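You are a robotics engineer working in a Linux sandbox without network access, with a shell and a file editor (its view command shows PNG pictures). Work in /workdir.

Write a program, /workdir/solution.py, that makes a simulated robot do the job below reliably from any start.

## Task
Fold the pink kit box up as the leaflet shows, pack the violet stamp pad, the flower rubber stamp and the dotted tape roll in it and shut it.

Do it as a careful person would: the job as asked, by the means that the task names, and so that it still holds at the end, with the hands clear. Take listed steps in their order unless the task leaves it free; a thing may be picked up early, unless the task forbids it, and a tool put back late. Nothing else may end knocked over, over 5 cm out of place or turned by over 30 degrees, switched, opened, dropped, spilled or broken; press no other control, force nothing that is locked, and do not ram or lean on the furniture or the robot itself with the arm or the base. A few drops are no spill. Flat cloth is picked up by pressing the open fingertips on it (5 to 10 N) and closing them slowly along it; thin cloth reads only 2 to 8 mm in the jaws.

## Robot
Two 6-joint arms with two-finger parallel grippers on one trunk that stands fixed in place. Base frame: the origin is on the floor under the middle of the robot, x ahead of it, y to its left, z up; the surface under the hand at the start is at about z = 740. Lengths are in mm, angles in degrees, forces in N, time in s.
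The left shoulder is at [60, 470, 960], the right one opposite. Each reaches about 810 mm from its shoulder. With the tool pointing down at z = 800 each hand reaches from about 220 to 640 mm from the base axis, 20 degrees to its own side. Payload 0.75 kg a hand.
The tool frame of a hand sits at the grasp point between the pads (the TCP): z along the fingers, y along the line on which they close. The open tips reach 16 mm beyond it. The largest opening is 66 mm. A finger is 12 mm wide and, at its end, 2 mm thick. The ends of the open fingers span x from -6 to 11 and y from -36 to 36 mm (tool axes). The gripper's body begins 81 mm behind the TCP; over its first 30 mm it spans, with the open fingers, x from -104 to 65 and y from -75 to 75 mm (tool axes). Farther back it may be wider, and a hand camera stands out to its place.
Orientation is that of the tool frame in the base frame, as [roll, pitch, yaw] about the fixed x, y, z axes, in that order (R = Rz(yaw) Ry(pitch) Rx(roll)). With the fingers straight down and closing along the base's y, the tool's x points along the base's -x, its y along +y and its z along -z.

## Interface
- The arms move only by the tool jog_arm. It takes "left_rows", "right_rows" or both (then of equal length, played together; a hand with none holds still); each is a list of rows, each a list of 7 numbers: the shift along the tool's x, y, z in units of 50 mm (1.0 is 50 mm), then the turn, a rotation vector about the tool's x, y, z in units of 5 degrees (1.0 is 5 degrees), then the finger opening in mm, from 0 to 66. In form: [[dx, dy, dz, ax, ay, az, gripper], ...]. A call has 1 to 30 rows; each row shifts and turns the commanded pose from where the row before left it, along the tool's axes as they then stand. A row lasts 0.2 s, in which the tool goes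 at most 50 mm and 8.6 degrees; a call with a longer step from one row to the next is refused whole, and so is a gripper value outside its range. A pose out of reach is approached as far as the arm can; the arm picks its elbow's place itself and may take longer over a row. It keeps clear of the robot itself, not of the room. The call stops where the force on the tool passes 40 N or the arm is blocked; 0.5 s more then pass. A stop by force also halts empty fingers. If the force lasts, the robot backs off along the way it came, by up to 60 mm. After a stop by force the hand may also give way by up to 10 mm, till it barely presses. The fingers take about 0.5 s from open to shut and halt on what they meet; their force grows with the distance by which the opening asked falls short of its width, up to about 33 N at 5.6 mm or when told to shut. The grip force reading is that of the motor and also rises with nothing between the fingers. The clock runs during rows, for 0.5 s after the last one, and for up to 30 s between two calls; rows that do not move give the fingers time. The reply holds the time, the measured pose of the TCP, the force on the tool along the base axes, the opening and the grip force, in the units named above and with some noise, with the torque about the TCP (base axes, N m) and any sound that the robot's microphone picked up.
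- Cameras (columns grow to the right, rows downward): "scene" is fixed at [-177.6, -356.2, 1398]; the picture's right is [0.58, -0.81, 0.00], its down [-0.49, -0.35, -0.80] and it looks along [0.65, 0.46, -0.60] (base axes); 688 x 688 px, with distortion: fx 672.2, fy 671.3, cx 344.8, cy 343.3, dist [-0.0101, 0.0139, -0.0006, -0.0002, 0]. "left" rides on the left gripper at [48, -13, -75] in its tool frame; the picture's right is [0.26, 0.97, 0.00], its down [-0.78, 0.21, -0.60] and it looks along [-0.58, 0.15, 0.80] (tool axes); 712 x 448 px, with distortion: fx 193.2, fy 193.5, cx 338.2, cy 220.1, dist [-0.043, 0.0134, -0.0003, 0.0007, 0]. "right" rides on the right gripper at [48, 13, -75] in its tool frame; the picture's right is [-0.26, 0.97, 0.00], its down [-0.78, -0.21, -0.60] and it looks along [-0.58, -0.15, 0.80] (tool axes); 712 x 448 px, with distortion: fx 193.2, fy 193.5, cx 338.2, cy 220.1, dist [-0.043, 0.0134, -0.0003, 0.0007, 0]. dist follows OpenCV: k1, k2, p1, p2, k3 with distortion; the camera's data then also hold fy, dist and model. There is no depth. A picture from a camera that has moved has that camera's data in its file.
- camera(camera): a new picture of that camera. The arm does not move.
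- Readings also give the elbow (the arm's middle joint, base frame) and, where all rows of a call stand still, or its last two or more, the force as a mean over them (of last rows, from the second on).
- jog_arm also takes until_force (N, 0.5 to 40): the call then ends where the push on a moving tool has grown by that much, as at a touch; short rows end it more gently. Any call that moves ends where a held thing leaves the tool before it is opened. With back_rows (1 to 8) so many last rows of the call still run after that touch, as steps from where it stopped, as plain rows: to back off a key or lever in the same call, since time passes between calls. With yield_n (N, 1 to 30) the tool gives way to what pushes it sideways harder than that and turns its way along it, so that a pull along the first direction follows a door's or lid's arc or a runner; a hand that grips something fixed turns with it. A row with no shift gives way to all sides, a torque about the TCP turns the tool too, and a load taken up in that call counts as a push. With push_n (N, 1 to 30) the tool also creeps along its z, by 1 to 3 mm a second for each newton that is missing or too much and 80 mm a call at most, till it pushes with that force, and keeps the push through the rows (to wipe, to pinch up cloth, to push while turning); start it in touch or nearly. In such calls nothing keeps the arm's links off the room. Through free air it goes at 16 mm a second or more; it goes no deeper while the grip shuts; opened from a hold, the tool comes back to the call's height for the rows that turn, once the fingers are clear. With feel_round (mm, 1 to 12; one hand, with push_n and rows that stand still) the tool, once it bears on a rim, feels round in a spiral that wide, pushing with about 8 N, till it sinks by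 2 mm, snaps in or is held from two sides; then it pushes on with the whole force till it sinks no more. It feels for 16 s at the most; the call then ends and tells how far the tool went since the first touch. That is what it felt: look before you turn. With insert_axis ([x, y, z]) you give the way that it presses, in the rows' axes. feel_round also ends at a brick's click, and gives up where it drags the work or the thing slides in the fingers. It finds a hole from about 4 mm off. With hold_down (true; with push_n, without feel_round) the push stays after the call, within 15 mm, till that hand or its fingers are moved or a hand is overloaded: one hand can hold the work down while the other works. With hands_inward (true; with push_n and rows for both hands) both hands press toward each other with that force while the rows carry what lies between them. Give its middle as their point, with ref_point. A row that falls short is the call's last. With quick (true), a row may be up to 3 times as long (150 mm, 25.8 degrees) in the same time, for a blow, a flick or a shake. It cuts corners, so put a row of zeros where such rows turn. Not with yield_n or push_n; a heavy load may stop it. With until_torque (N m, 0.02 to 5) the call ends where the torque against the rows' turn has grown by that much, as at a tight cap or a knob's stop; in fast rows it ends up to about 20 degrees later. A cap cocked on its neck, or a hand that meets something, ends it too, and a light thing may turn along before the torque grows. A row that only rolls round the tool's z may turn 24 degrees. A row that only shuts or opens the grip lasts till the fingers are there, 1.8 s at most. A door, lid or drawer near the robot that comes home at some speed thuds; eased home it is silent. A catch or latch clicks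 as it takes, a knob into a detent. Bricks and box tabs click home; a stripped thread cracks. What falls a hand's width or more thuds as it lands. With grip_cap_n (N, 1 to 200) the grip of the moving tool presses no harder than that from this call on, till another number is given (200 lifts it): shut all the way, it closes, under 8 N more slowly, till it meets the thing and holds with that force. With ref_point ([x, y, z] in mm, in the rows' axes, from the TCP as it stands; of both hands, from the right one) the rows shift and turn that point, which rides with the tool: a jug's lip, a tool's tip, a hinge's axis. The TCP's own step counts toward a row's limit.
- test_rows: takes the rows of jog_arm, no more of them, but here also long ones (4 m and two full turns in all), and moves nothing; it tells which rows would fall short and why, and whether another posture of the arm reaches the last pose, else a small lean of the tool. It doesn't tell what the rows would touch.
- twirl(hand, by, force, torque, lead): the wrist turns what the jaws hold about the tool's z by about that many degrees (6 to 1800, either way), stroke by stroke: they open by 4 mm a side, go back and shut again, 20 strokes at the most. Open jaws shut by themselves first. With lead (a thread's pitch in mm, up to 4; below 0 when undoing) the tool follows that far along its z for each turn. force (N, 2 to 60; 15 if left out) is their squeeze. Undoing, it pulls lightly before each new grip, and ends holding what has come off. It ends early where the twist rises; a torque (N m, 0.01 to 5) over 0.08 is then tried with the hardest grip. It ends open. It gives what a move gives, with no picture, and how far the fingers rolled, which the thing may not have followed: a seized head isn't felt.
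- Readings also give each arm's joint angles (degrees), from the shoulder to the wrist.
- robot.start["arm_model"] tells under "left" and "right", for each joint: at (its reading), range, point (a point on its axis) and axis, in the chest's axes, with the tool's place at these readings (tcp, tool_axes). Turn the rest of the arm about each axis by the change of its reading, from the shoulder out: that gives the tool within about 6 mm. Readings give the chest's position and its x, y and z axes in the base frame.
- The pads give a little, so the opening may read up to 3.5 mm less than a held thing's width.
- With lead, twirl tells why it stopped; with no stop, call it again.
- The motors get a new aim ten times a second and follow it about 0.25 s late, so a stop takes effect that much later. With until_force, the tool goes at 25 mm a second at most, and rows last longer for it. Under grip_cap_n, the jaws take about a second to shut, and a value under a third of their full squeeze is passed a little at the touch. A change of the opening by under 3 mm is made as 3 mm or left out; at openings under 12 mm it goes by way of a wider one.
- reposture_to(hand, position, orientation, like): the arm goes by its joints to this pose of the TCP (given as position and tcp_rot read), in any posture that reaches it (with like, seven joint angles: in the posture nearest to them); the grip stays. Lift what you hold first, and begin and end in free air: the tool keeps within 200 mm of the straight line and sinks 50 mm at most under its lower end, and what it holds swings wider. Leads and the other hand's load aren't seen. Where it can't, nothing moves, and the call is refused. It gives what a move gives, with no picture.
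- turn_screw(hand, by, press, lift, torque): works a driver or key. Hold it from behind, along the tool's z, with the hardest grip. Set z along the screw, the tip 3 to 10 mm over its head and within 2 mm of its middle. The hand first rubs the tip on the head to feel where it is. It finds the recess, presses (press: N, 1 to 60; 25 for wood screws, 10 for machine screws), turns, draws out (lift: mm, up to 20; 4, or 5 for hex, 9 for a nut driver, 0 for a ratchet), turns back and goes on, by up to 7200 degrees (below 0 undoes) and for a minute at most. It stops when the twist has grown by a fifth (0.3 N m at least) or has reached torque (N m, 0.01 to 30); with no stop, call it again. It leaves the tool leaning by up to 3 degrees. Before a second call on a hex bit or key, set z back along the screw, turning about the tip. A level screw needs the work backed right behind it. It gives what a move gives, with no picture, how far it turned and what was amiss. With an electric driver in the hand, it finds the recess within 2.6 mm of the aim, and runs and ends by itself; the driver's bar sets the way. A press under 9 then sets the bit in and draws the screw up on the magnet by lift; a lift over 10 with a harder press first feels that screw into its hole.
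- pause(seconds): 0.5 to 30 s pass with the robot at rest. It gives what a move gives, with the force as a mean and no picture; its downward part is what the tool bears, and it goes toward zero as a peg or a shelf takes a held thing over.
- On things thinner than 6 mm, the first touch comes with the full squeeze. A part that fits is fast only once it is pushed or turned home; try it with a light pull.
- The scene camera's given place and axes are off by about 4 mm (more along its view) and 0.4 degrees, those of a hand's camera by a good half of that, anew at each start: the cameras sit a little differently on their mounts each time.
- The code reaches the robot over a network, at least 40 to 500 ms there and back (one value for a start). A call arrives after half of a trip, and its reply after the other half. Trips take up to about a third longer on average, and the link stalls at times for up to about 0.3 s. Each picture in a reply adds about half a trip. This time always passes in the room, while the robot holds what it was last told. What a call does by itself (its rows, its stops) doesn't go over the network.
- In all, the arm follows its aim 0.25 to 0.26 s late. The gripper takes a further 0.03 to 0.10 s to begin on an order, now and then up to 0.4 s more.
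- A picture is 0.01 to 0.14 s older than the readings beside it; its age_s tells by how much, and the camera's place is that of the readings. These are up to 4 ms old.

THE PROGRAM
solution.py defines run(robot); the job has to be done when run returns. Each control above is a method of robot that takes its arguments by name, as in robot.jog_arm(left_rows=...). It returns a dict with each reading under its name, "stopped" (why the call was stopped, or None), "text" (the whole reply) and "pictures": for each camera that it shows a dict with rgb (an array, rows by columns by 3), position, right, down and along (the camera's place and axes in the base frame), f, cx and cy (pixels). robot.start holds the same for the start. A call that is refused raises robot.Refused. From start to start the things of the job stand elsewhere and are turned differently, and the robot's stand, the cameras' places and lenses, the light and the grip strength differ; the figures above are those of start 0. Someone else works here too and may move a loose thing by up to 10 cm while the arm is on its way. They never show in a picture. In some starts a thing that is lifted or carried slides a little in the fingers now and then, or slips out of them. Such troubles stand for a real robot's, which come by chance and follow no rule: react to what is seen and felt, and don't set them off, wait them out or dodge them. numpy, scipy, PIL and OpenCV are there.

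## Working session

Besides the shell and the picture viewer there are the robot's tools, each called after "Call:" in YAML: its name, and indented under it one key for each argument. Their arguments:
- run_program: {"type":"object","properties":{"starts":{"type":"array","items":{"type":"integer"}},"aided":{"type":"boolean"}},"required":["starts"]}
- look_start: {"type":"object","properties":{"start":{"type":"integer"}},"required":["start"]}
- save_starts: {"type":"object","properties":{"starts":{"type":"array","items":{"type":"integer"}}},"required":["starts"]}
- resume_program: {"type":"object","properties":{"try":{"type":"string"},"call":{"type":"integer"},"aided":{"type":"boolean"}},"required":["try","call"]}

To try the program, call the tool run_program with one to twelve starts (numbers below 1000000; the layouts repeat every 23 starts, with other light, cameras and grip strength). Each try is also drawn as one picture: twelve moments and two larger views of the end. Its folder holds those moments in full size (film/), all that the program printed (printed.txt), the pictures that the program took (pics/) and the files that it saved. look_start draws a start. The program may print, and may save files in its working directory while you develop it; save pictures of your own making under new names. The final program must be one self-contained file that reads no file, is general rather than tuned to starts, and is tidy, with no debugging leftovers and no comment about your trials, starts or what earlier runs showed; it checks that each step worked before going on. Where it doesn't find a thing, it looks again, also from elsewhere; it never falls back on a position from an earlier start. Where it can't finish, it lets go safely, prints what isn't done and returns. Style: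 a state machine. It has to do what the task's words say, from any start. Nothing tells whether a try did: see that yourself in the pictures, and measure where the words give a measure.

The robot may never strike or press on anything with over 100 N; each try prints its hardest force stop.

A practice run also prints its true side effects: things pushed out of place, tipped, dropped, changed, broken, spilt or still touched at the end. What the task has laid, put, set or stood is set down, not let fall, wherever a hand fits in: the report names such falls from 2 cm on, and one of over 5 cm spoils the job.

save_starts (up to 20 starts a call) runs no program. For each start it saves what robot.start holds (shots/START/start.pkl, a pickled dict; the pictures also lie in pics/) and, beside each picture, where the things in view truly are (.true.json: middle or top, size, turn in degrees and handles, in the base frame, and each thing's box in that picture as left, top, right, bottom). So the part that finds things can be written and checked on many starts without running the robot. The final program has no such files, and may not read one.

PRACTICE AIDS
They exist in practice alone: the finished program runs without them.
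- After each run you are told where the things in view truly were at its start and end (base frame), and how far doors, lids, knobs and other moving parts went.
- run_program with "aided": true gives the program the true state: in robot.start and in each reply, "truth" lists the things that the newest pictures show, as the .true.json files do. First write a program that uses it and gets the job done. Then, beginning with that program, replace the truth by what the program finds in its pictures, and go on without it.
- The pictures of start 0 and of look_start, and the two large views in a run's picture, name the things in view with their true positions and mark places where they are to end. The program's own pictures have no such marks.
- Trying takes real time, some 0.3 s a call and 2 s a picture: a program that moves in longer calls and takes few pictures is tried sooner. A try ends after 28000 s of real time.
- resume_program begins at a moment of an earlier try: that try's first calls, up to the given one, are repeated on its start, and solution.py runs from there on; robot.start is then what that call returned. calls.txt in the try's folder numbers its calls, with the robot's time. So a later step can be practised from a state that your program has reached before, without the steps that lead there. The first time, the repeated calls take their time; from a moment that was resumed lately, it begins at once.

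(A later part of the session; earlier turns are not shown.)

```bash
cd /workdir && cat src/4_fold.py
```

```text
# ---------------------------------------------------------------- folding

def across(F, lean, tilt, side):
    """Tool axes that close across a crease, leant out over the flat panel and tilted along the crease."""
    return F[:3, :3] @ Ry(rad(lean)) @ Rx(-rad(tilt)) @ fingers_down([side, 0])


def has_card(rig, hand):
    return 1.2 < rig.opening(hand) < 4.8


# changes from one try at prying to the next: less inset, shift along the crease, and the grip's force
PRY_WAYS = (0, 0, 9), (0, 6, 9), (3, -6, 10), (0, 0, 10), (3, 6, 11), (5, -6, 9)


def pry(rig, hand, attempt, name, inset, along, side, top=24):
    """Bends a flat panel off the table far enough for a fingertip to get under its edge: one fingertip
    presses just inside the crease, the other takes the edge gently, and the hand rocks inward."""
    less, shift, cap = PRY_WAYS[attempt % len(PRY_WAYS)]
    inset, along = inset - less * (inset > 10), along + shift
    depth, press = DEPTH[name], 24
    opening = depth + inset + 4
    level = deg(2 * HALF / opening) + .2

    def rocked(lean, height, shut=True):
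        a = rad(max(-lean, 0))
        span = inset * np.cos(a) + np.sqrt(depth ** 2 - (inset * np.sin(a)) ** 2) if shut else opening
        return across(F, lean, 0, side), app(F, [-inset, along, HALF + height]), PAD - [0, side * span / 2, 0]

    def rock(leans, forces, **options):
        rig.follow(hand, [(at(*rocked(a, height)), depth - 8, DOWN * f) for a, f in zip(leans, forces)], **options)

    def has_edge():
        return rig.reading[hand + '_gripper_force'] > 3.5 and rig.opening(hand) > depth - 3
    F = rig.tracker.crease(name)
    travel(rig, hand, at(*rocked(level, 14, False)), opening)
    rig.see(hand, 5)
    F = rig.tracker.crease(name)
    rig.go(hand, at(*rocked(level, 7, False)), free=True)
    rig.settle(hand)
    height, lean = touch(rig, hand, *rocked(level, 0, False), press), 0
    rock([level] * 7 + list(np.linspace(level, -.5, 16)), [press] * 23, grip_cap_n=cap)
    for leans in np.array_split(np.arange(-1.5, -top - .1, -1.4), 3):
        if has_edge():
            rock(leans, [press] * len(leans))
            lean = leans[-1]
    if has_edge():
        rig.wait(6)
        rig.tracker.expect(name, 14, 4)
    rock(lean * np.linspace(1, .5, 5), press * np.array([.8, .6, .4, .3, .2]))
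    rig.follow(hand, [(up(rig.aim(hand), z), opening, ZERO) for z in (1, 3, 6, 9, 14, 25, 36, 40)],
               grip_cap_n=FULL_GRIP)


FLOOR_SPOTS = [('base', x, y) for y in (0, -20) for x in (0, 30, -30)]      # where the finished tray is held


def withdraw(rig, hand):
    """Takes the working hand away, and then the one that holds the box."""
    park(rig, hand)
    unhold(rig, OTHER[hand])
    park(rig, OTHER[hand])


def far_edge(rig, name):
    """The distance and the angle, as seen from a panel's crease, of the far edge of all that it carries."""
    last = 'flap' if name == 'back wall' else name
    x, _, z = app(inv(rig.tracker.crease(name)) @ rig.tracker.crease(last), DEPTH[last] * radial(rig.angle(last))[0])
    return np.hypot(x, z), deg(np.arctan2(max(z, 5.7), x))


def sweep(rig, hand, name, along, lean, tilt, side, top, spots):
    """One fingertip gets under the panel's edge and carries it over to the top angle, where it takes its set."""
    def finger(x, z):
        R = across(F, lean, tilt, side)
        return at(R, app(F, [x, along, z]), lowest_tip(R, 66, side))

    def behind(angle, out=0):
        overlap = np.interp(angle, [min(first, 49), 50, 90], [np.clip(depth * np.sin(rad(first)) - 3, 1, 11), 11, 14])
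        u, t = radial(angle)
        x, _, z = depth * u - HALF * t - overlap * radial(max(angle, 84.3 - lean))[0]
        return finger(x + out, z)

    def pushing(angle):
        u, t = radial(angle)
        push = 4 * t * min((angle - first + 10) / 35, 1) - 5 * u * np.clip((75 - angle) / 30, 0, 1)
        return behind(angle), 66, F[:3, :3] @ push * min(50 / depth, 1)

    def reached():
        x, _, z = app(inv(F) @ rig.now(hand), lowest_tip(across(F, lean, tilt, side), 66, side))
        return deg(np.arctan2(z, x)) % 360
    F, (depth, first) = rig.tracker.crease(name), far_edge(rig, name)
    hold(rig, OTHER[hand], spots, [(behind(a), 66) for a in np.linspace(first, top, 5)],
         panel_poses(rig.tracker.box(), {**rig.tracker.angles(), name: top}))
    x, _, z = depth * radial(first)[0]
    travel(rig, hand, finger(x + 13, z + 18), 66)
    rig.see(hand)
    F, (depth, first) = rig.tracker.crease(name), far_edge(rig, name)
    x, _, z = depth * radial(first)[0]
    rig.go(hand, finger(x + 13, max(z, 16)), finger(x + 13, max(z - 13, 3)), step=8, free=True)
    angle, step = top - 10, min(450 / depth, 4)
    rig.follow(hand, [(behind(first, out), 66, ZERO) for out in (9, 5, 2, 0)]
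               + [pushing(a) for a in [*np.arange(first + .75 * step, angle - 2, step), angle]])
    rig.tracker.expect(name, KEEPS * top, 6)
    rig.wait(3)
    while reached() < top - 1.5 and angle < top + 14:
        angle += np.clip(.7 * (top - reached()), 2, 6)
        rig.follow(hand, [pushing(angle)])
        rig.wait(2)
    rig.wait(30)
    rig.follow(hand, [(behind(a), 66, ZERO) for a in np.arange(top - 5, KEEPS * top - 25, -2 * step)])
    rig.go(hand, up(rig.aim(hand), 60), step=20)
    withdraw(rig, hand)


def twist_ear(rig, hand, name, side, top, spots):
    """Takes an ear of a standing side wall between the pads and turns it inward."""
    wall = PANELS[name][0]

    def grasp(angle, wall_angle=86):
        F = crease(panel_poses(rig.tracker.box(), {wall: wall_angle}), name)
        u, t = radial(angle)
        return at(fingers_down(F[:3, :3] @ t * side), app(F, 39 * u + [0, np.sign(F[2, 1]) * 126, 0]), PAD)
    hold(rig, OTHER[hand], spots, [(grasp(a), 3) for a in np.linspace(0, top, 7)])
    travel(rig, hand, up(grasp(rig.angle(name), rig.angle(wall)), 30), 24)
    rig.see(hand)
    first, leaning = rig.angle(name), rig.angle(wall)
    rig.go(hand, grasp(first, leaning), step=8, free=True)
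    rig.jaws(hand, 0)
    if not has_card(rig, hand):
        raise Trouble(f'the fingers missed the {name}')
    rig.follow(hand, [(grasp(a, np.interp(a, [first, first + 30], [leaning, 86])), 0, ZERO)
                      for a in np.linspace(first, top, 27)[1:]])
    rig.tracker.expect(name, KEEPS * top - 3, 6)
    if not has_card(rig, hand):
        raise Trouble(f'the {name} slipped from the fingers')
    rig.wait(30)
    rig.follow(hand, [(grasp(a), 0, ZERO) for a in np.arange(top - 6, KEEPS * top - 3, -7.)])
    rig.jaws(hand, 20, rows=2)
    rig.go(hand, up(rig.aim(hand), 40))
    withdraw(rig, hand)


def twist_lid_part(rig, hand, name, grips, top):
    """Takes a wing or the flap of the raised lid between the pads and turns it inward. The grips to choose from
    are the place along the crease, and the hand's tilt along it at first and at the top angle."""
    def grasp(angle, along, tilt, last_tilt, side):
        R = across(F, 90 - angle, np.interp(angle / top, [.3, .9], [tilt, last_tilt]), side)
        return at(R, app(F, 30.5 * radial(angle)[0] + [0, along, 0]), PAD)

    def rating(*grip):
        path = [(grasp(a, *grip), 3, poses) for a in np.linspace(first, top, 13)]
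        return min(rate(rig, hand, path + [(grasp(a, *grip) @ clear, 30, None) for a in (first, KEEPS * top)]), .4)
    F, first, clear = rig.tracker.crease(name), rig.angle(name), pose(p=[0, 0, -40])
    poses = {panel: T for panel, T in rig.tracker.poses().items() if panel != 'flap'}       # the flap may give way
    grip = choose([(*grip, side) for grip in grips for side in (1, -1)], rating,
                  lambda *grip: grips.index(grip[:3]) / 50, 'take the ' + name)
    hold(rig, OTHER[hand], FLOOR_SPOTS, [(grasp(a, *grip), 30) for a in np.linspace(first, top, 7)])
    travel(rig, hand, grasp(first, *grip) @ clear, 30)
    rig.see(hand)
    F, first = rig.tracker.crease(name), rig.angle(name)
    rig.go(hand, grasp(first, *grip), step=8, free=True)
    rig.jaws(hand, 0)
    if not has_card(rig, hand):
        raise Trouble(f'the fingers missed the {name}')
    rig.follow(hand, [(grasp(a, *grip), 0, ZERO) for a in np.linspace(first, top, 30)[1:]])
    rig.tracker.expect(name, KEEPS * top, 6)
    rig.wait(30)
    rig.follow(hand, [(grasp(a, *grip), 0, ZERO) for a in np.arange(top - 6, KEEPS * top - 3, -7.)])
    rig.jaws(hand, 24, rows=2)
    rig.go(hand, rig.aim(hand) @ clear)
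    withdraw(rig, hand)


def clasp(rig, hand, path):
    """Holds the left side wall upright between the pads and presses the box on the table by it."""
    def grasp(y, tilt, side, out=0, height=0):
        F = rig.tracker.crease('left side')
        way = F[:3, 1] @ rig.tracker.box()[:3, 1]
        return at(across(F, 0, tilt * way, side), app(F, [out, y * way, 12 + height]), PAD)
    avoid = swept(rig, OTHER[hand], path)
    option = choose(product((20, 30), (-40, -30, -20, 20, 30, 40), (1, -1)),
                    lambda *o: rate(rig, hand, [(grasp(*o), 3, None), (grasp(*o, 0, 60), 30, None)], avoid),
                    lambda y, tilt, side: y / 200, 'hold the side wall')
    travel(rig, hand, grasp(*option, 5, 55), 34)
    rig.see(hand)
    rig.go(hand, grasp(*option, 5), step=10, free=True)
    rig.go(hand, grasp(*option, 1), grasp(*option), grasp(*option), grip=0, grip_cap_n=FULL_GRIP)
    if not has_card(rig, hand):
        raise Trouble('the fingers missed the side wall')
    rig.holder = hand
    rig.go(hand, rig.aim(hand), push=DOWN * 18)


# The roll of the front: rows since the line before; angles of the front wall, wall top and inner wall; how far
# along the inner wall the fingertip is; the hand's lean and opening; the push across and along the inner wall.
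ROLL = np.array([
    (0, 0, 12, 0, 39.3, 42, 0, 1, -4),
    (5, 17, 27, 9, 34.5, 42, 0, 1.6, -2),
    (3, 38, 25, 8, 34.5, 39, 0, 2, 0),
    (7, 82, 20, 5, 6.5, 26, 0, 3, 0),       # close to the crease, so that it is the wall top that gives
    (3, 90, 27, 5, 8.5, 23, 0, 4, 2),
    (6, 90, 55, 11, 17.5, 20, 0, 6, 4),
    (3, 90, 64, 13, 21, 19, 0, 6, 3),
    (4, 72, 40, 10, 19, 22, 0, 2, 0),       # easing off lets the ears spring back
    (4, 78, 40, 10, 22, 22, 36, 2, 0),
    (3, 89, 50, 12, 22, 20, 37, 5, 1),
    (4, 89, 68, 12, 22, 18, 37, 7, 1),
    (11, 89, 90, 13, 22, 15, 34, 7, 0),
    (5, 89, 90, 15, 34.5, 15, 44, 4, -1),
    (7, 90, 90, 42, 34.5, 10, 35, 5, -1)])
LOCKED = {'front wall': 89.5, 'wall top': 82, 'inner wall': 97, 'left side': 89, 'right side': 89,
          'left front ear': 89.5, 'right front ear': 89.5}
SHUT = {'back wall': 87.5, 'lid': 95, 'flap': 85}


def roll_path(F, keys, side=-1):
    """The inner finger raises the front wall and curls the wall top and the inner wall over the ears,
    and the outer one backs the front wall."""
    path, rows = [], np.cumsum(keys[:, 0])
    for row in np.arange(rows[-1] + 1):
        front, top, inner, reach, lean, opening, *push = [np.interp(row, rows, column) for column in keys.T[1:]]
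        total = front + top + inner
        u, t = radial(total)
        p = WALL * radial(front)[0] + 6.6 * radial(front + top)[0] + 47.5 * u - HALF * t
        p -= (47.5 - reach) * radial(max(total, 114 - lean))[0]
        tip = PAD - [0, side * (opening / 2 + np.interp(total, [165, 190], [2.5, 0])), 0]
        push = (push[0] * t + push[1] * u) * [total < 195, 1, 1]
        path.append((at(across(F, lean, 0, side), app(F, p), tip), opening, F[:3, :3] @ push))
    return path


def reroll(front, top, inner):
    """The roll for a front that has sprung open again and stands at these angles."""
    rows = [(0, front - 4, top - 6, inner - 8, 34.5, 25, 52, 0, 0), (4, front, top, inner, 34.5, 25, 46, 1, 0),
            (5, 70, 44, max(inner - 6, 10), 34.5, 22, 46, 2, 0), (7, 89, 55, max(inner - 6, 12), 34.5, 19, 46, 3, 0)]
    for count, least, lean, push in (16, 15, 15, 4), (7, 42, 10, 5):
        bend = np.clip(inner - 6, least, 55)
        rows.append((count, 90, 90, bend, 34.5, lean, np.interp(bend, (15, 42, 55), (44, 35, 31)), push, -1))
    return np.array(rows)


def roll_front(rig, hand, keys):
    """Rolls the front over the ears. Where the inner wall catches on a side wall, it is eased off so that the
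    free side wall springs back, the held one is leant a little, and it is brought down again."""
    other, path = OTHER[hand], roll_path(rig.tracker.crease('front wall'), keys)
    clasp(rig, other, path[::6])
    out = pose(p=rig.tracker.crease('front wall')[:3, 0] * 12)
    travel(rig, hand, up(out @ path[0][0], 30), path[0][1])
    rig.see(hand)
    F, path = rig.tracker.crease('left side'), roll_path(rig.tracker.crease('front wall'), keys)
    rig.go(hand, out @ path[0][0], step=8, free=True)
    rig.tracker.expect_all({'front wall': 50, 'wall top': 43, 'inner wall': 50}, 5)
    eased = len(path) - 30
    row = len(path) - 7 if keys is ROLL else eased
    rig.follow(hand, path[:row], grip_cap_n=18)
    for lean in 2, -2, 2, -3, 0:
        while rig.miss(hand)[2] < 9 and row < len(path):
            rig.follow(hand, path[row:row + 7])
            row += 7
        if rig.miss(hand)[2] < 9:
            return
        rig.follow(hand, path[row - 2:eased:-2])
        rig.go(other, F @ pose(Ry(rad(lean))) @ inv(F) @ rig.aim(other), push=DOWN * 18)
        row = eased + 2
    raise Trouble('the inner wall is blocked')


def lock_front(rig, hand, side=-1):
    """Pinches the inner wall against the front wall, frees the side wall, and strokes the inner wall down with
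    a light grip so that its tabs find their slots."""
    other, F = OTHER[hand], rig.tracker.crease('front wall')
    R = across(F, 0, 0, side)

    def pinch(opening, height, grip, force=0):
        return at(R, app(F, [HALF, 0, height]), PAD + [0, side * opening / 2, 0]), grip, DOWN * force
    rig.follow(hand, [pinch(w, z, w) for w, z in ((34, 19), (33, 15), (31, 12), (28, 8), (25, 7))])
    for _ in range(7):              # the tabs scrape over the floor, a little farther at each squeeze
        opening = rig.opening(hand)
        rig.follow(hand, [pinch(opening + (10 - opening) * t, 7 + 6 * t, 0)
                          for t in np.clip(np.arange(-2, 13) / 10, 0, 1)], grip_cap_n=FULL_GRIP)
        rig.follow(hand, [pinch(10, z, 0, f) for z, f in ((12, 0), (11, 0), (10, 2), (9, 4), (9, 6), (9, 8), (9, 8))])
        if not 10.5 < rig.opening(hand) < 28:
            break
    if not 6 < rig.opening(hand) < 12:
        raise Trouble('the inner wall is not down')
    rig.go(other, rig.aim(other))
    rig.jaws(other, 30, rows=2)
    rig.go(other, up(rig.aim(other), 55))
    rig.follow(hand, [pinch(10, 9, 0, f) for f in (8, 8, 11, 14, 17, 20, 22, 22, 22)], grip_cap_n=10)
    rig.go(hand, rig.now(hand))
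    rig.jaws(hand, 66, rows=5)      # wide, or a front that springs open would hang in the fingers
    rig.go(hand, pinch(10, 9, 66)[0], pinch(10, 85, 66)[0])
    park(rig, other)


def click_tabs(rig, hand):
    """Presses on the wall top till the tabs click."""
    for along in 0, 45, -45:
        if rig.clicks < 2:
            F = rig.tracker.crease('front wall')
            contact = across(F, 0, 0, -1), app(F, [-3.5, along, WALL + 3]), PAD
            travel(rig, hand, up(at(*contact), 12), 0)
            touch(rig, hand, *contact, 20)
            unhold(rig, hand)


def on_lid(F, back, lid):
    """The row for a fingertip that bears on the outside of the lid, near its far edge, at these angles."""
    u, t = radial(back + lid)
    lean = np.interp(back + lid, [10, 45, 120, 180], [38, 50, 40, 35])
    overlap = np.interp(back + lid, [5, 15, 50, 110], [10, 22, 22, 28])
    R = F[:3, :3] @ Ry(rad(lean)) @ fingers_down([0, 1])
    p = WALL * radial(back)[0] + LID * u - HALF * t - overlap * radial(max(back + lid, 108 - lean))[0]
    corner = max((-6, 11), key=lambda x: x * (F[:3, :3] @ t) @ R[:, 0])
    return at(R, app(F, p), [corner, 0, TIP]), 20, F[:3, :3] @ t * np.interp(back + lid, [20, 90, 180], [.5, 1.5, 2])


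def get_behind_lid(rig, hand):
    """Brings the fingertip near the outside of the lid, and gives the angles at which back wall and lid stand."""
    F, first = rig.tracker.crease('back wall'), (rig.angle('back wall'), rig.angle('lid'))
    start = pose(p=F[:3, 0] * 30 if sum(first) < 110 else -DOWN * 15) @ on_lid(F, *first)[0]
    travel(rig, hand, up(start, 30), 20)
    rig.go(hand, start, free=True)
    return first


def push_lid(rig, hand, *stops):
    """Takes back wall and lid through the pairs of angles, a few degrees at a time; gives up if the lid is blocked."""
    F, stops = rig.tracker.crease('back wall'), np.array(stops, float)
    lengths = np.r_[0, np.cumsum(np.abs(np.diff(stops, axis=0)).sum(1))]
    path = [on_lid(F, np.interp(s, lengths, stops[:, 0]), np.interp(s, lengths, stops[:, 1]))
            for s in np.linspace(0, lengths[-1], int(lengths[-1] / 4) + 2)]
    for first in range(0, len(path), 5):
        rig.follow(hand, path[first:first + 5])
        if rig.miss(hand)[2] > 7:
            raise Trouble('the lid is blocked')


def steady(rig, hand):
    """Presses on the wall top with the hand leant outward, out of the lid's way."""
    def contact(height=0):
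        F = rig.tracker.crease('front wall')
        R = across(F, 34, 0, -1)
        return R, app(F, [-6, 0, WALL + HALF + height]), PAD
    travel(rig, hand, at(*contact(20)), 0)
    rig.see(hand, 3)
    rig.go(hand, at(*contact(8)), free=True)
    rig.settle(hand)
    rig.holder = hand
    if abs(touch(rig, hand, *contact(), 10)) > 6:
        raise Trouble('the fingertips missed the wall top')


def tuck(rig, hand):
    """The fingertips bend the flap inward and go down with it while the other hand lowers it into the box."""
    other, F = OTHER[hand], rig.tracker.crease('back wall')
    R = across(rig.tracker.crease('front wall'), 45, 0, -1)

    def finger(out, height):
        return at(R, app(F, [-out, 0, WALL + height]), PAD)
    rig.go(hand, rig.aim(hand))
    rig.go(hand, finger(148, 14), finger(161, 42), step=8)
    push_lid(rig, other, (90, 51), (90, 64))
    rig.go(hand, finger(140, 36), finger(124, 29), step=4)
    tracks = {hand: [], other: []}
    for lid in np.arange(65, 78):
        T, grip, push = on_lid(F, 90, lid)
        out, height = np.interp(lid, (64, 70.5, 77), (124, 126, 131)), np.interp(lid, (64, 70.5, 77), (29, 15, 10))
        tracks[other].append((rig.joints(other, T), grip, push))
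        tracks[hand].append((rig.joints(hand, finger(out, height)), 0, ZERO))
    rig.play(tracks)
    rig.go(hand, finger(142, 16), finger(175, 45), step=8)


def press_lid(rig, hand):
    """Holds the lid down till its creases have taken their set, and lifts off slowly."""
    rig.go(hand, rig.aim(hand), push=DOWN * 8)
    rig.wait(30)
    rig.wait(20)
    rig.go(hand, rig.aim(hand))
    rig.go(hand, up(rig.aim(hand), 40), step=2)
    park(rig, hand)
```

```bash
cd /workdir && cat src/3_rig.py
```

```text
# ---------------------------------------------------------------- driving the soft arms

STIFFNESS = np.array([73, 276, 260, 62, 100, 60.])      # of the joints, N m per radian
PARK = {'left': pose(pointing(-20, 0), [280, 400, 1020]), 'right': pose(pointing(20, 0), [280, -400, 1020])}
FULL_GRIP = 200


def lead(q, way):
    """How far the command has to lead joints that move the given ways, for friction and sag."""
    out = UPPER_ARM[0] * np.cos(q[1]) + UPPER_ARM[1] * np.sin(q[1])
    friction = np.array([.22, .36 + .0017 * abs(out), .48, .13, .13, .13])
    return rad(friction * way + [0, -.1 - .0007 * out, -.07, 0, 0, 0])


class Arm:
    """What an arm was last told: the commanded pose, and the joints, grip and push that were meant."""

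    def __init__(self, hand, reading):
        self.hand, self.grip = hand, float(np.clip(reading[hand + '_gripper_width'], 0, 66))
        self.start_over(reading)

    def start_over(self, reading):
        self.command, self.goal, self.push = read_pose(reading, self.hand), self.joints(reading), ZERO
        self.pull, self.way, self.run = self.goal, np.zeros(6), np.zeros(6)

    def joints(self, reading):
        coarse, fine = read_joints(reading, self.hand), ik(self.hand, read_pose(reading, self.hand))
        return fine if fine is not None and np.abs(fine - coarse).max() < .005 else coarse

    def command_for(self, q, push):
        """The pose to ask for so that the arm gets to q and its fingertips push with the given force."""
        T, points, axes = chain(self.hand, q)
        pull = q + np.cross(axes, app(T, [0, 0, 16]) - points) @ push / 1000 / STIFFNESS
        moved = np.abs(pull - self.pull) > rad(.04)
        way = np.where(moved, np.sign(pull - self.pull), self.way)
        self.run = np.where(way == self.way, self.run, 0) + np.abs(pull - self.pull) * moved
        self.way, self.pull = way, np.where(moved, pull, self.pull)
        return fk(self.hand, pull + lead(q, way))

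    def learn(self, reading):
        """After a move through free air: puts the joints' miss down to our record of the command."""
        miss = self.goal - self.joints(reading)
        if np.abs(miss[[3, 5]]).max() > rad(.8):
            miss[[3, 5]] = miss[[3, 5]].sum() / 2 * np.cos(self.goal[4])
        miss = .8 * np.where(self.run > rad(.1), miss, 0)
        self.command = self.command @ inv(fk(self.hand, self.goal)) @ fk(self.hand, self.goal - miss)
        self.pull = self.pull - miss


class Rig:
    """The robot and all that is known of the scene. Poses here are true ones, not the arms' readings."""

    def __init__(self, robot):
        self.robot, self.reading, self.tracker = robot, robot.start, Tracker()
        self.arms = {hand: Arm(hand, robot.start) for hand in HANDS}
        self.gains = {hand: np.ones(3) for hand in HANDS}
        self.table, self.items = None, kit_items()
        self.clicks, self.holder = 0, None

    def now(self, hand):
        return self.tracker.true_pose(hand, read_joints(self.reading, hand), read_pose(self.reading, hand))

    def aim(self, hand):
        return fk(hand, self.arms[hand].goal + self.tracker.offsets(hand))

    def miss(self, hand):
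        return app(self.now(hand), PAD) - app(self.aim(hand), PAD)

    def opening(self, hand):
        return self.reading[hand + '_gripper_width']

    def pressing(self, hand):
        return self.arms[hand].push.any()

    def parked(self, hand):
        return bool(norm(self.aim(hand)[:3, 3] - PARK[hand][:3, 3]) < 40)

    def angle(self, name):
        return self.tracker.angles()[name]

    def joints(self, hand, T):
        q = ik(hand, T)
        if q is None or q[4] < rad(6):
            raise Trouble(f'a place is out of the {hand} hand\'s reach')
        return q - self.tracker.offsets(hand)

    def play(self, tracks, free=False, restarts=4, **options):
        """Runs tracks (hand: rows of joints, grip and push) of the same length together."""
        steps, last = [], {hand: self.arms[hand].command for hand in tracks}
        for i in range(len(next(iter(tracks.values())))):
            new = {hand: self.arms[hand].command_for(track[i][0], track[i][2]) for hand, track in tracks.items()}
            moves = [inv(last[hand]) @ new[hand] for hand in tracks]
            parts = 1 + int(max(max(norm(D[:3, 3]) / 49, deg(norm(turn_of(D[:3, :3]))) / 8.4) for D in moves))
            steps += [(i, {hand: between(last[hand], new[hand], (j + 1) / parts) for hand in tracks})
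                      for j in range(parts)]
            last = new
        for first in range(0, len(steps), 30):
            batch, rows = steps[first:first + 30], {hand + '_rows': [] for hand in tracks}
            for (i, step), hand in product(batch, tracks):
                arm = self.arms[hand]
                D = inv(arm.command) @ step[hand]
                arm.command, (arm.goal, arm.grip, arm.push) = step[hand], tracks[hand][i]
                rows[hand + '_rows'].append(np.r_[D[:3, 3] / 50, deg(turn_of(D[:3, :3])) / 5, arm.grip].tolist())
            self.take(self.robot.jog_arm(**rows, **options))
            for hand in tracks:
                if hand + ' hand out of reach' in self.reading['text']:
                    self.arms[hand].command = read_pose(self.reading, hand)
            why = self.reading['stopped']
            if why:                 # a stop puts both arms' commands where the hands are
                held = {hand: (arm.goal, arm.grip, arm.push) for hand, arm in self.arms.items() if self.pressing(hand)}
                for arm in self.arms.values():
                    arm.start_over(self.reading)
                if 'left the tool' not in why or not restarts:
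                    raise Trouble('a move was stopped')
                row = re.search(r'row (\d+)', why)
                i = batch[min(int(row.group(1)), len(batch)) - 1 if row else -1][0]
                rest = {hand: track[i:] for hand, track in tracks.items()}
                still = {hand: [row] * len(next(iter(rest.values()))) for hand, row in held.items()}
                return self.play({**still, **rest}, free, restarts - 1, **options)
        for hand in tracks:
            astray = norm(self.miss(hand)) > 35
            if (norm(self.reading[hand + '_ft_force']) < 20 if astray else free) and not self.pressing(hand):
                self.arms[hand].learn(self.reading)
            if astray:
                raise Trouble(f'the {hand} hand is held back')

    def take(self, reading):
        self.reading = reading
        self.clicks += sum(line.count('click') for line in reading['text'].splitlines() if line.startswith('heard'))

    def follow(self, hand, path, **options):
        """Runs a path: rows of pose, grip and push."""
        self.play({hand: [(self.joints(hand, T), grip, push) for T, grip, push in path]}, **options)

    def go(self, hand, *goals, grip=None, push=ZERO, step=15, **options):
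        """Goes in straight lines through the poses, easing into the last."""
        poses, A = [], self.aim(hand)
        for k, B in enumerate(goals):
            length = norm(A[:3, 3] - B[:3, 3])
            n = int(np.ceil(max(length / step, deg(norm(turn_of(A[:3, :3].T @ B[:3, :3]))) / 6, 1)))
            shares = list(np.arange(1, n + 1) / n)
            if k == len(goals) - 1 and length / n > 5:
                shares.insert(-1, 1 - .3 / n)
            poses += [between(A, B, t) for t in shares]
            A = B
        self.follow(hand, [(T, self.arms[hand].grip if grip is None else grip, push) for T in poses], **options)

    def jaws(self, hand, grip, rows=3, cap=FULL_GRIP):
        self.follow(hand, [(self.aim(hand), grip, ZERO)] * rows, grip_cap_n=cap)

    def swing(self, hand, T, grip=None):
        """A track to the pose that is straight in the joints."""
        arm, q = self.arms[hand], self.joints(hand, T)
        n = max(1, int(np.ceil((np.abs(q - arm.goal) / rad([3, 3, 3, 6, 6, 7])).max())))
        return [(arm.goal + (q - arm.goal) * t / n, arm.grip if grip is None else grip, ZERO)
                for t in [*range(1, n), n - .4, n - .1, n]]

    def settle(self, hand, tries=2):
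        arm = self.arms[hand]
        for _ in range(tries):
            if norm(self.miss(hand)) > .7:
                arm.pull, arm.run = arm.joints(self.reading), np.zeros(6)
                self.play({hand: [(arm.goal, arm.grip, arm.push)]}, free=True)

    def wait(self, seconds):
        self.take(self.robot.pause(seconds=seconds))

    def snap(self, hand):
        """A new picture. Exposure wavers, so where it is washed out, the best of several."""
        pictures = []
        while len(pictures) < 12 and all(washed_out(picture) > .21 for picture in pictures):
            pictures.append(self.robot.camera(camera=hand)['pictures'][hand])
        return View(hand, min(pictures, key=washed_out), self.reading, self.gains[hand], self.parked(OTHER[hand]))

    def see(self, hand, slide=1.5):
        """Corrects the box's place from where the hand is."""
        self.tracker.loosen(slide)
        view = self.snap(hand)
        if not self.tracker.update(view) and self.tracker.has_moved(view):
            raise Trouble('the box is not where it was')


# ---------------------------------------------------------------- choosing poses

def hand_balls(hand, opening):
    """Balls (x, y, z, radius) that fill the hand's body and then its fingers, in tool axes."""
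    camera = -15 if hand == 'left' else 15
    balls = [(x, y, z, 12) for x in (-13, 18) for y in (-63, -32, 0, 32, 63) for z in (-93, -105)]
    balls += [(55, camera, -86, 15), (38, camera, -98, 10)] + [(0, 0, z, 32) for z in (-135, -165, -200)]
    balls += [(x, y, z, 15) for x in (-45, -68, -89) for y in (-11, 11) for z in (-107, -127)]
    finger = ((-11, 17, -45, 12), (9, 17, -45, 12), (0, 20, -68, 14), (-5, 11, -20, 8), (7, 11, -20, 8))
    balls += [(x, side * (opening / 2 + y), z, r) for side in (-1, 1) for x, y, z, r in finger]
    return np.array(balls, float)


def arm_balls(hand, q, opening):
    """Balls that fill the hand and the forearm; the last 15 are the fingers' and the forearm's."""
    (T, points, _), balls = chain(hand, q), hand_balls(hand, opening)
    forearm = [[*(points[3] + t * (points[2] - points[3])), 36] for t in (.15, .35, .55, .8, 1)]
    return np.r_[np.c_[app(T, balls[:, :3]), balls[:, 3]], forearm]


def arm_now(rig, hand):
    return arm_balls(hand, read_joints(rig.reading, hand) + rig.tracker.offsets(hand), rig.opening(hand))


def swept(rig, hand, path):
    return np.concatenate([arm_balls(hand, rig.joints(hand, T) + rig.tracker.offsets(hand), opening)
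                           for T, opening, *_ in path])


def gap(A, B):
    return (norm(A[:, None, :3] - B[None, :, :3], axis=2) - A[:, None, 3] - B[None, :, 3]).min()


def card_gap(poses, balls):
    gaps = []
    for name, T in poses.items():
        p = app(inv(T), balls[:, :3])
        beyond = np.maximum(np.maximum(RIMS[name].min(0) - p, p - RIMS[name].max(0)), 0)
        gaps.append((norm(beyond, axis=1) - balls[:, 3]).min() - HALF)
    return min(gaps)


def room_gap(rig, balls):
    """The least distance to the table, the robot's stand and the leaflet, which leans away."""
    x, z, r = balls[:, 0], balls[:, 2], balls[:, 3]
    gaps = np.minimum(z - TABLE, np.hypot(np.maximum(x - 178, 0), np.maximum(z - 835, 0)))
    if rig.table:
        gaps = np.minimum(gaps, plan_value(rig.table.to_leaflet, balls[:, :2]) + .25 * (z - TABLE))
    return (gaps - r).min()


def comfort(q):
    """1 or more well away from the joints' limits and a straight wrist or elbow; 0 at the least that works."""
    d = deg(q)
    return min((d[4] - 13) / 14, (122 - d[4]) / 10, (d[2] - 28) / 22, (170 - d[2]) / 10, (68 - d[1]) / 8,
               (125 - abs(d[3])) / 25, (168 - abs(d[5])) / 15)


def rate(rig, hand, path, avoid=None, fingers_clear=False):
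    """Rates rows of pose, opening and panels to keep off (or None): about 1 if easy, under 0 if not to be done."""
    marks = []
    for T, opening, panels in path:
        q = ik(hand, T)
        if q is None:
            return -9
        marks.append(comfort(q - rig.tracker.offsets(hand) * [1, 1, 1, 0, 1, 0]))
        if marks[-1] < 0:
            return marks[-1] - 1
        balls = arm_balls(hand, q, opening)
        marks.append((room_gap(rig, balls) - 1) / 8)
        if panels:
            marks.append((card_gap(panels, balls if fingers_clear else balls[:-15]) - 3) / 12)
        if avoid is not None:
            marks.append((gap(balls, avoid) - 4) / 20)
    return min(min(marks), 1) + .02 * min(np.mean(marks), 3)


def choose(options, rating, cost, purpose):
    """The option with the best rating less its cost."""
    best, top, mark = None, -np.inf, -9
    for option in sorted(options, key=lambda o: cost(*o)):
        if 1.06 - cost(*option) <= top:
            break
        value = rating(*option)
        if value - cost(*option) > top:
            best, top, mark = option, value - cost(*option), value
    if mark < -.6:
        raise Trouble('there is no way to ' + purpose)
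    return best


# ---------------------------------------------------------------- plain moves and looks

def above_all(rig, hand, T):
    """The pose, raised if need be to the height at which a hand travels, and then drawn in to stay in reach."""
    top = max(850, 50 + max(points[:, 2].max() for points in outlines(rig.tracker.poses())))
    if T[2, 3] > top - 1:
        return T
    high = up(T, top - T[2, 3])
    x, y, z = app(high, [0, 0, -WRIST]) - shoulder(hand)
    return pose(p=np.array([x, y, 0]) * min(np.sqrt(580 ** 2 - z ** 2) / np.hypot(x, y) - 1, 0)) @ high


def rise(rig, hand):
    high = above_all(rig, hand, rig.aim(hand))
    if high[2, 3] > rig.aim(hand)[2, 3]:
        rig.go(hand, high, step=25)


def park(rig, *hands):
    for hand in hands:
        if not rig.parked(hand):
            rise(rig, hand)
            rig.play({hand: rig.swing(hand, PARK[hand])}, free=True)


def travel(rig, hand, T, grip):
    """Goes over the top of the box to the pose; an idle other hand makes way."""
    rise(rig, hand)
    high, other = above_all(rig, hand, T), arm_now(rig, OTHER[hand])
    way = [q + rig.tracker.offsets(hand) for q, _, _ in rig.swing(hand, high) + rig.swing(hand, T)[-1:]]
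    if not rig.pressing(OTHER[hand]) and min(gap(arm_balls(hand, q, 66), other) for q in way) < 60:
        park(rig, OTHER[hand])
    rig.play({hand: rig.swing(hand, high, grip)}, free=True)
    if high[2, 3] > T[2, 3]:
        rig.go(hand, T, step=25, free=True)


def touch(rig, hand, R, place, tip, force):
    """Comes down on the place until the tip stalls, and presses; gives how much higher the tip stands."""
    goal = at(R, place, tip)
    rig.go(hand, up(goal, 3), step=6)
    height = app(rig.now(hand), tip)[2] - place[2]
    for depth in np.arange(1, -10, -2.):
        rig.go(hand, up(goal, depth))
        before, height = height, app(rig.now(hand), tip)[2] - place[2]
        if before - height < .7 and height - depth > 1.2:
            rig.go(hand, up(goal, height), push=DOWN * force)
            return height
    raise Trouble('a fingertip found nothing to press on')


def hold(rig, hand, spots, path, panels=None, force=24):
    """Presses the box down on one of the spots (panel, x, y), clear of the other hand's path."""
    avoid, poses, grip = swept(rig, OTHER[hand], path), rig.tracker.poses(), 12

    def contact(k, toward, tilt, roll):
        R = pointing(toward, tilt) @ Rz(rad(roll))
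        return R, app(poses[spots[k][0]], [*spots[k][1:], HALF]), lowest_tip(R, grip)

    def rating(*option):
        T = at(*contact(*option))
        return rate(rig, hand, [(T, grip, panels or poses), (T, grip, poses), (up(T, 60), grip, None)], avoid)
    bearings = np.arange(0, 121, 30) * (-1 if hand == 'left' else 1)
    option = choose(product(range(len(spots)), bearings, (10, 20, 30, 40), (0, 180)), rating,
                    lambda k, toward, tilt, roll: tilt / 300 + k / 100, 'hold the box down')
    travel(rig, hand, up(at(*contact(*option)), 12), grip)
    rig.holder = hand
    touch(rig, hand, *contact(*option), force)


def unhold(rig, hand, height=20):
    T = rig.aim(hand)
    rig.go(hand, T)
    rig.go(hand, up(T, height), step=8)


def look_down(rig, hand, target, across, distance):
    """A picture of the target from above, with its long side along the given direction."""
    b, poses = rad(bearing(hand, target)), rig.tracker.poses()
    avoid = arm_now(rig, OTHER[hand]) if rig.pressing(OTHER[hand]) else None

    def vantage(tilt, flip, twist, farther):
        R = turn(rad(tilt) * np.array([np.sin(b), -np.cos(b), 0])) @ fingers_down(Rz(rad(flip + twist)) @ across)
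        return at(R, target, np.array([48, 0, -75]) + (distance + farther) * np.array([-.14, 0, .99]))
    option = choose(product((0, 10, 20, 30, 40), (0, 180), (0, -25, 25), (0, 40, 80, -40)),
                    lambda *o: rate(rig, hand, [(up(vantage(*o), dz), 66, poses) for dz in (0, -15)], avoid, True),
                    lambda tilt, flip, twist, farther: tilt / 120 + abs(twist) / 150 + abs(farther) / 250, 'look')
    travel(rig, hand, vantage(*option), 66)
    return rig.snap(hand)


def inspect(rig, hand, spots, axis, distance, hinges=None):
    """Looks down on spots of the blank, finds the box again and measures the hinges (name: range)."""
    tracker, hinges = rig.tracker, hinges or {}
    for attempt in range(3):
        box = tracker.box()
        views = [look_down(rig, hand, app(box, [*spot, 0]), box[:3, axis], distance + 50 * attempt) for spot in spots]
        before = tracker.x.copy(), tracker.P.copy()
        tracker.match(views, hinges)
        if any([tracker.update(view) for view in views]):
            return views[0]
        tracker.x, tracker.P = before
        if attempt and not rig.pressing(OTHER[hand]):
            find_box(rig, hand, hinges)
    raise Trouble('the box does not look as it should')


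def find_box(rig, hand, hinges=None, fingers=False):
    """Searches the table for the box, from one place after another."""
    tracker = rig.tracker
    x, y = np.clip(tracker.box()[:2, 3], [350, -100], [450, 150])
    for dx, dy in (0, 40), (70, 0), (-60, 0), (0, -100), (0, 150):
        view = look_down(rig, hand, np.array([x + dx, y + dy, TABLE]), [0, 1, 0], 350)
        before = tracker.x.copy(), tracker.P.copy()
        tracker.search(view)
        tracker.match([view], hinges or {})
        tracker.loosen(10)
        if tracker.update(view, fingers) and view.fit > .65:
            return view
        tracker.x, tracker.P = before
    raise Trouble('the box is not to be found')
```

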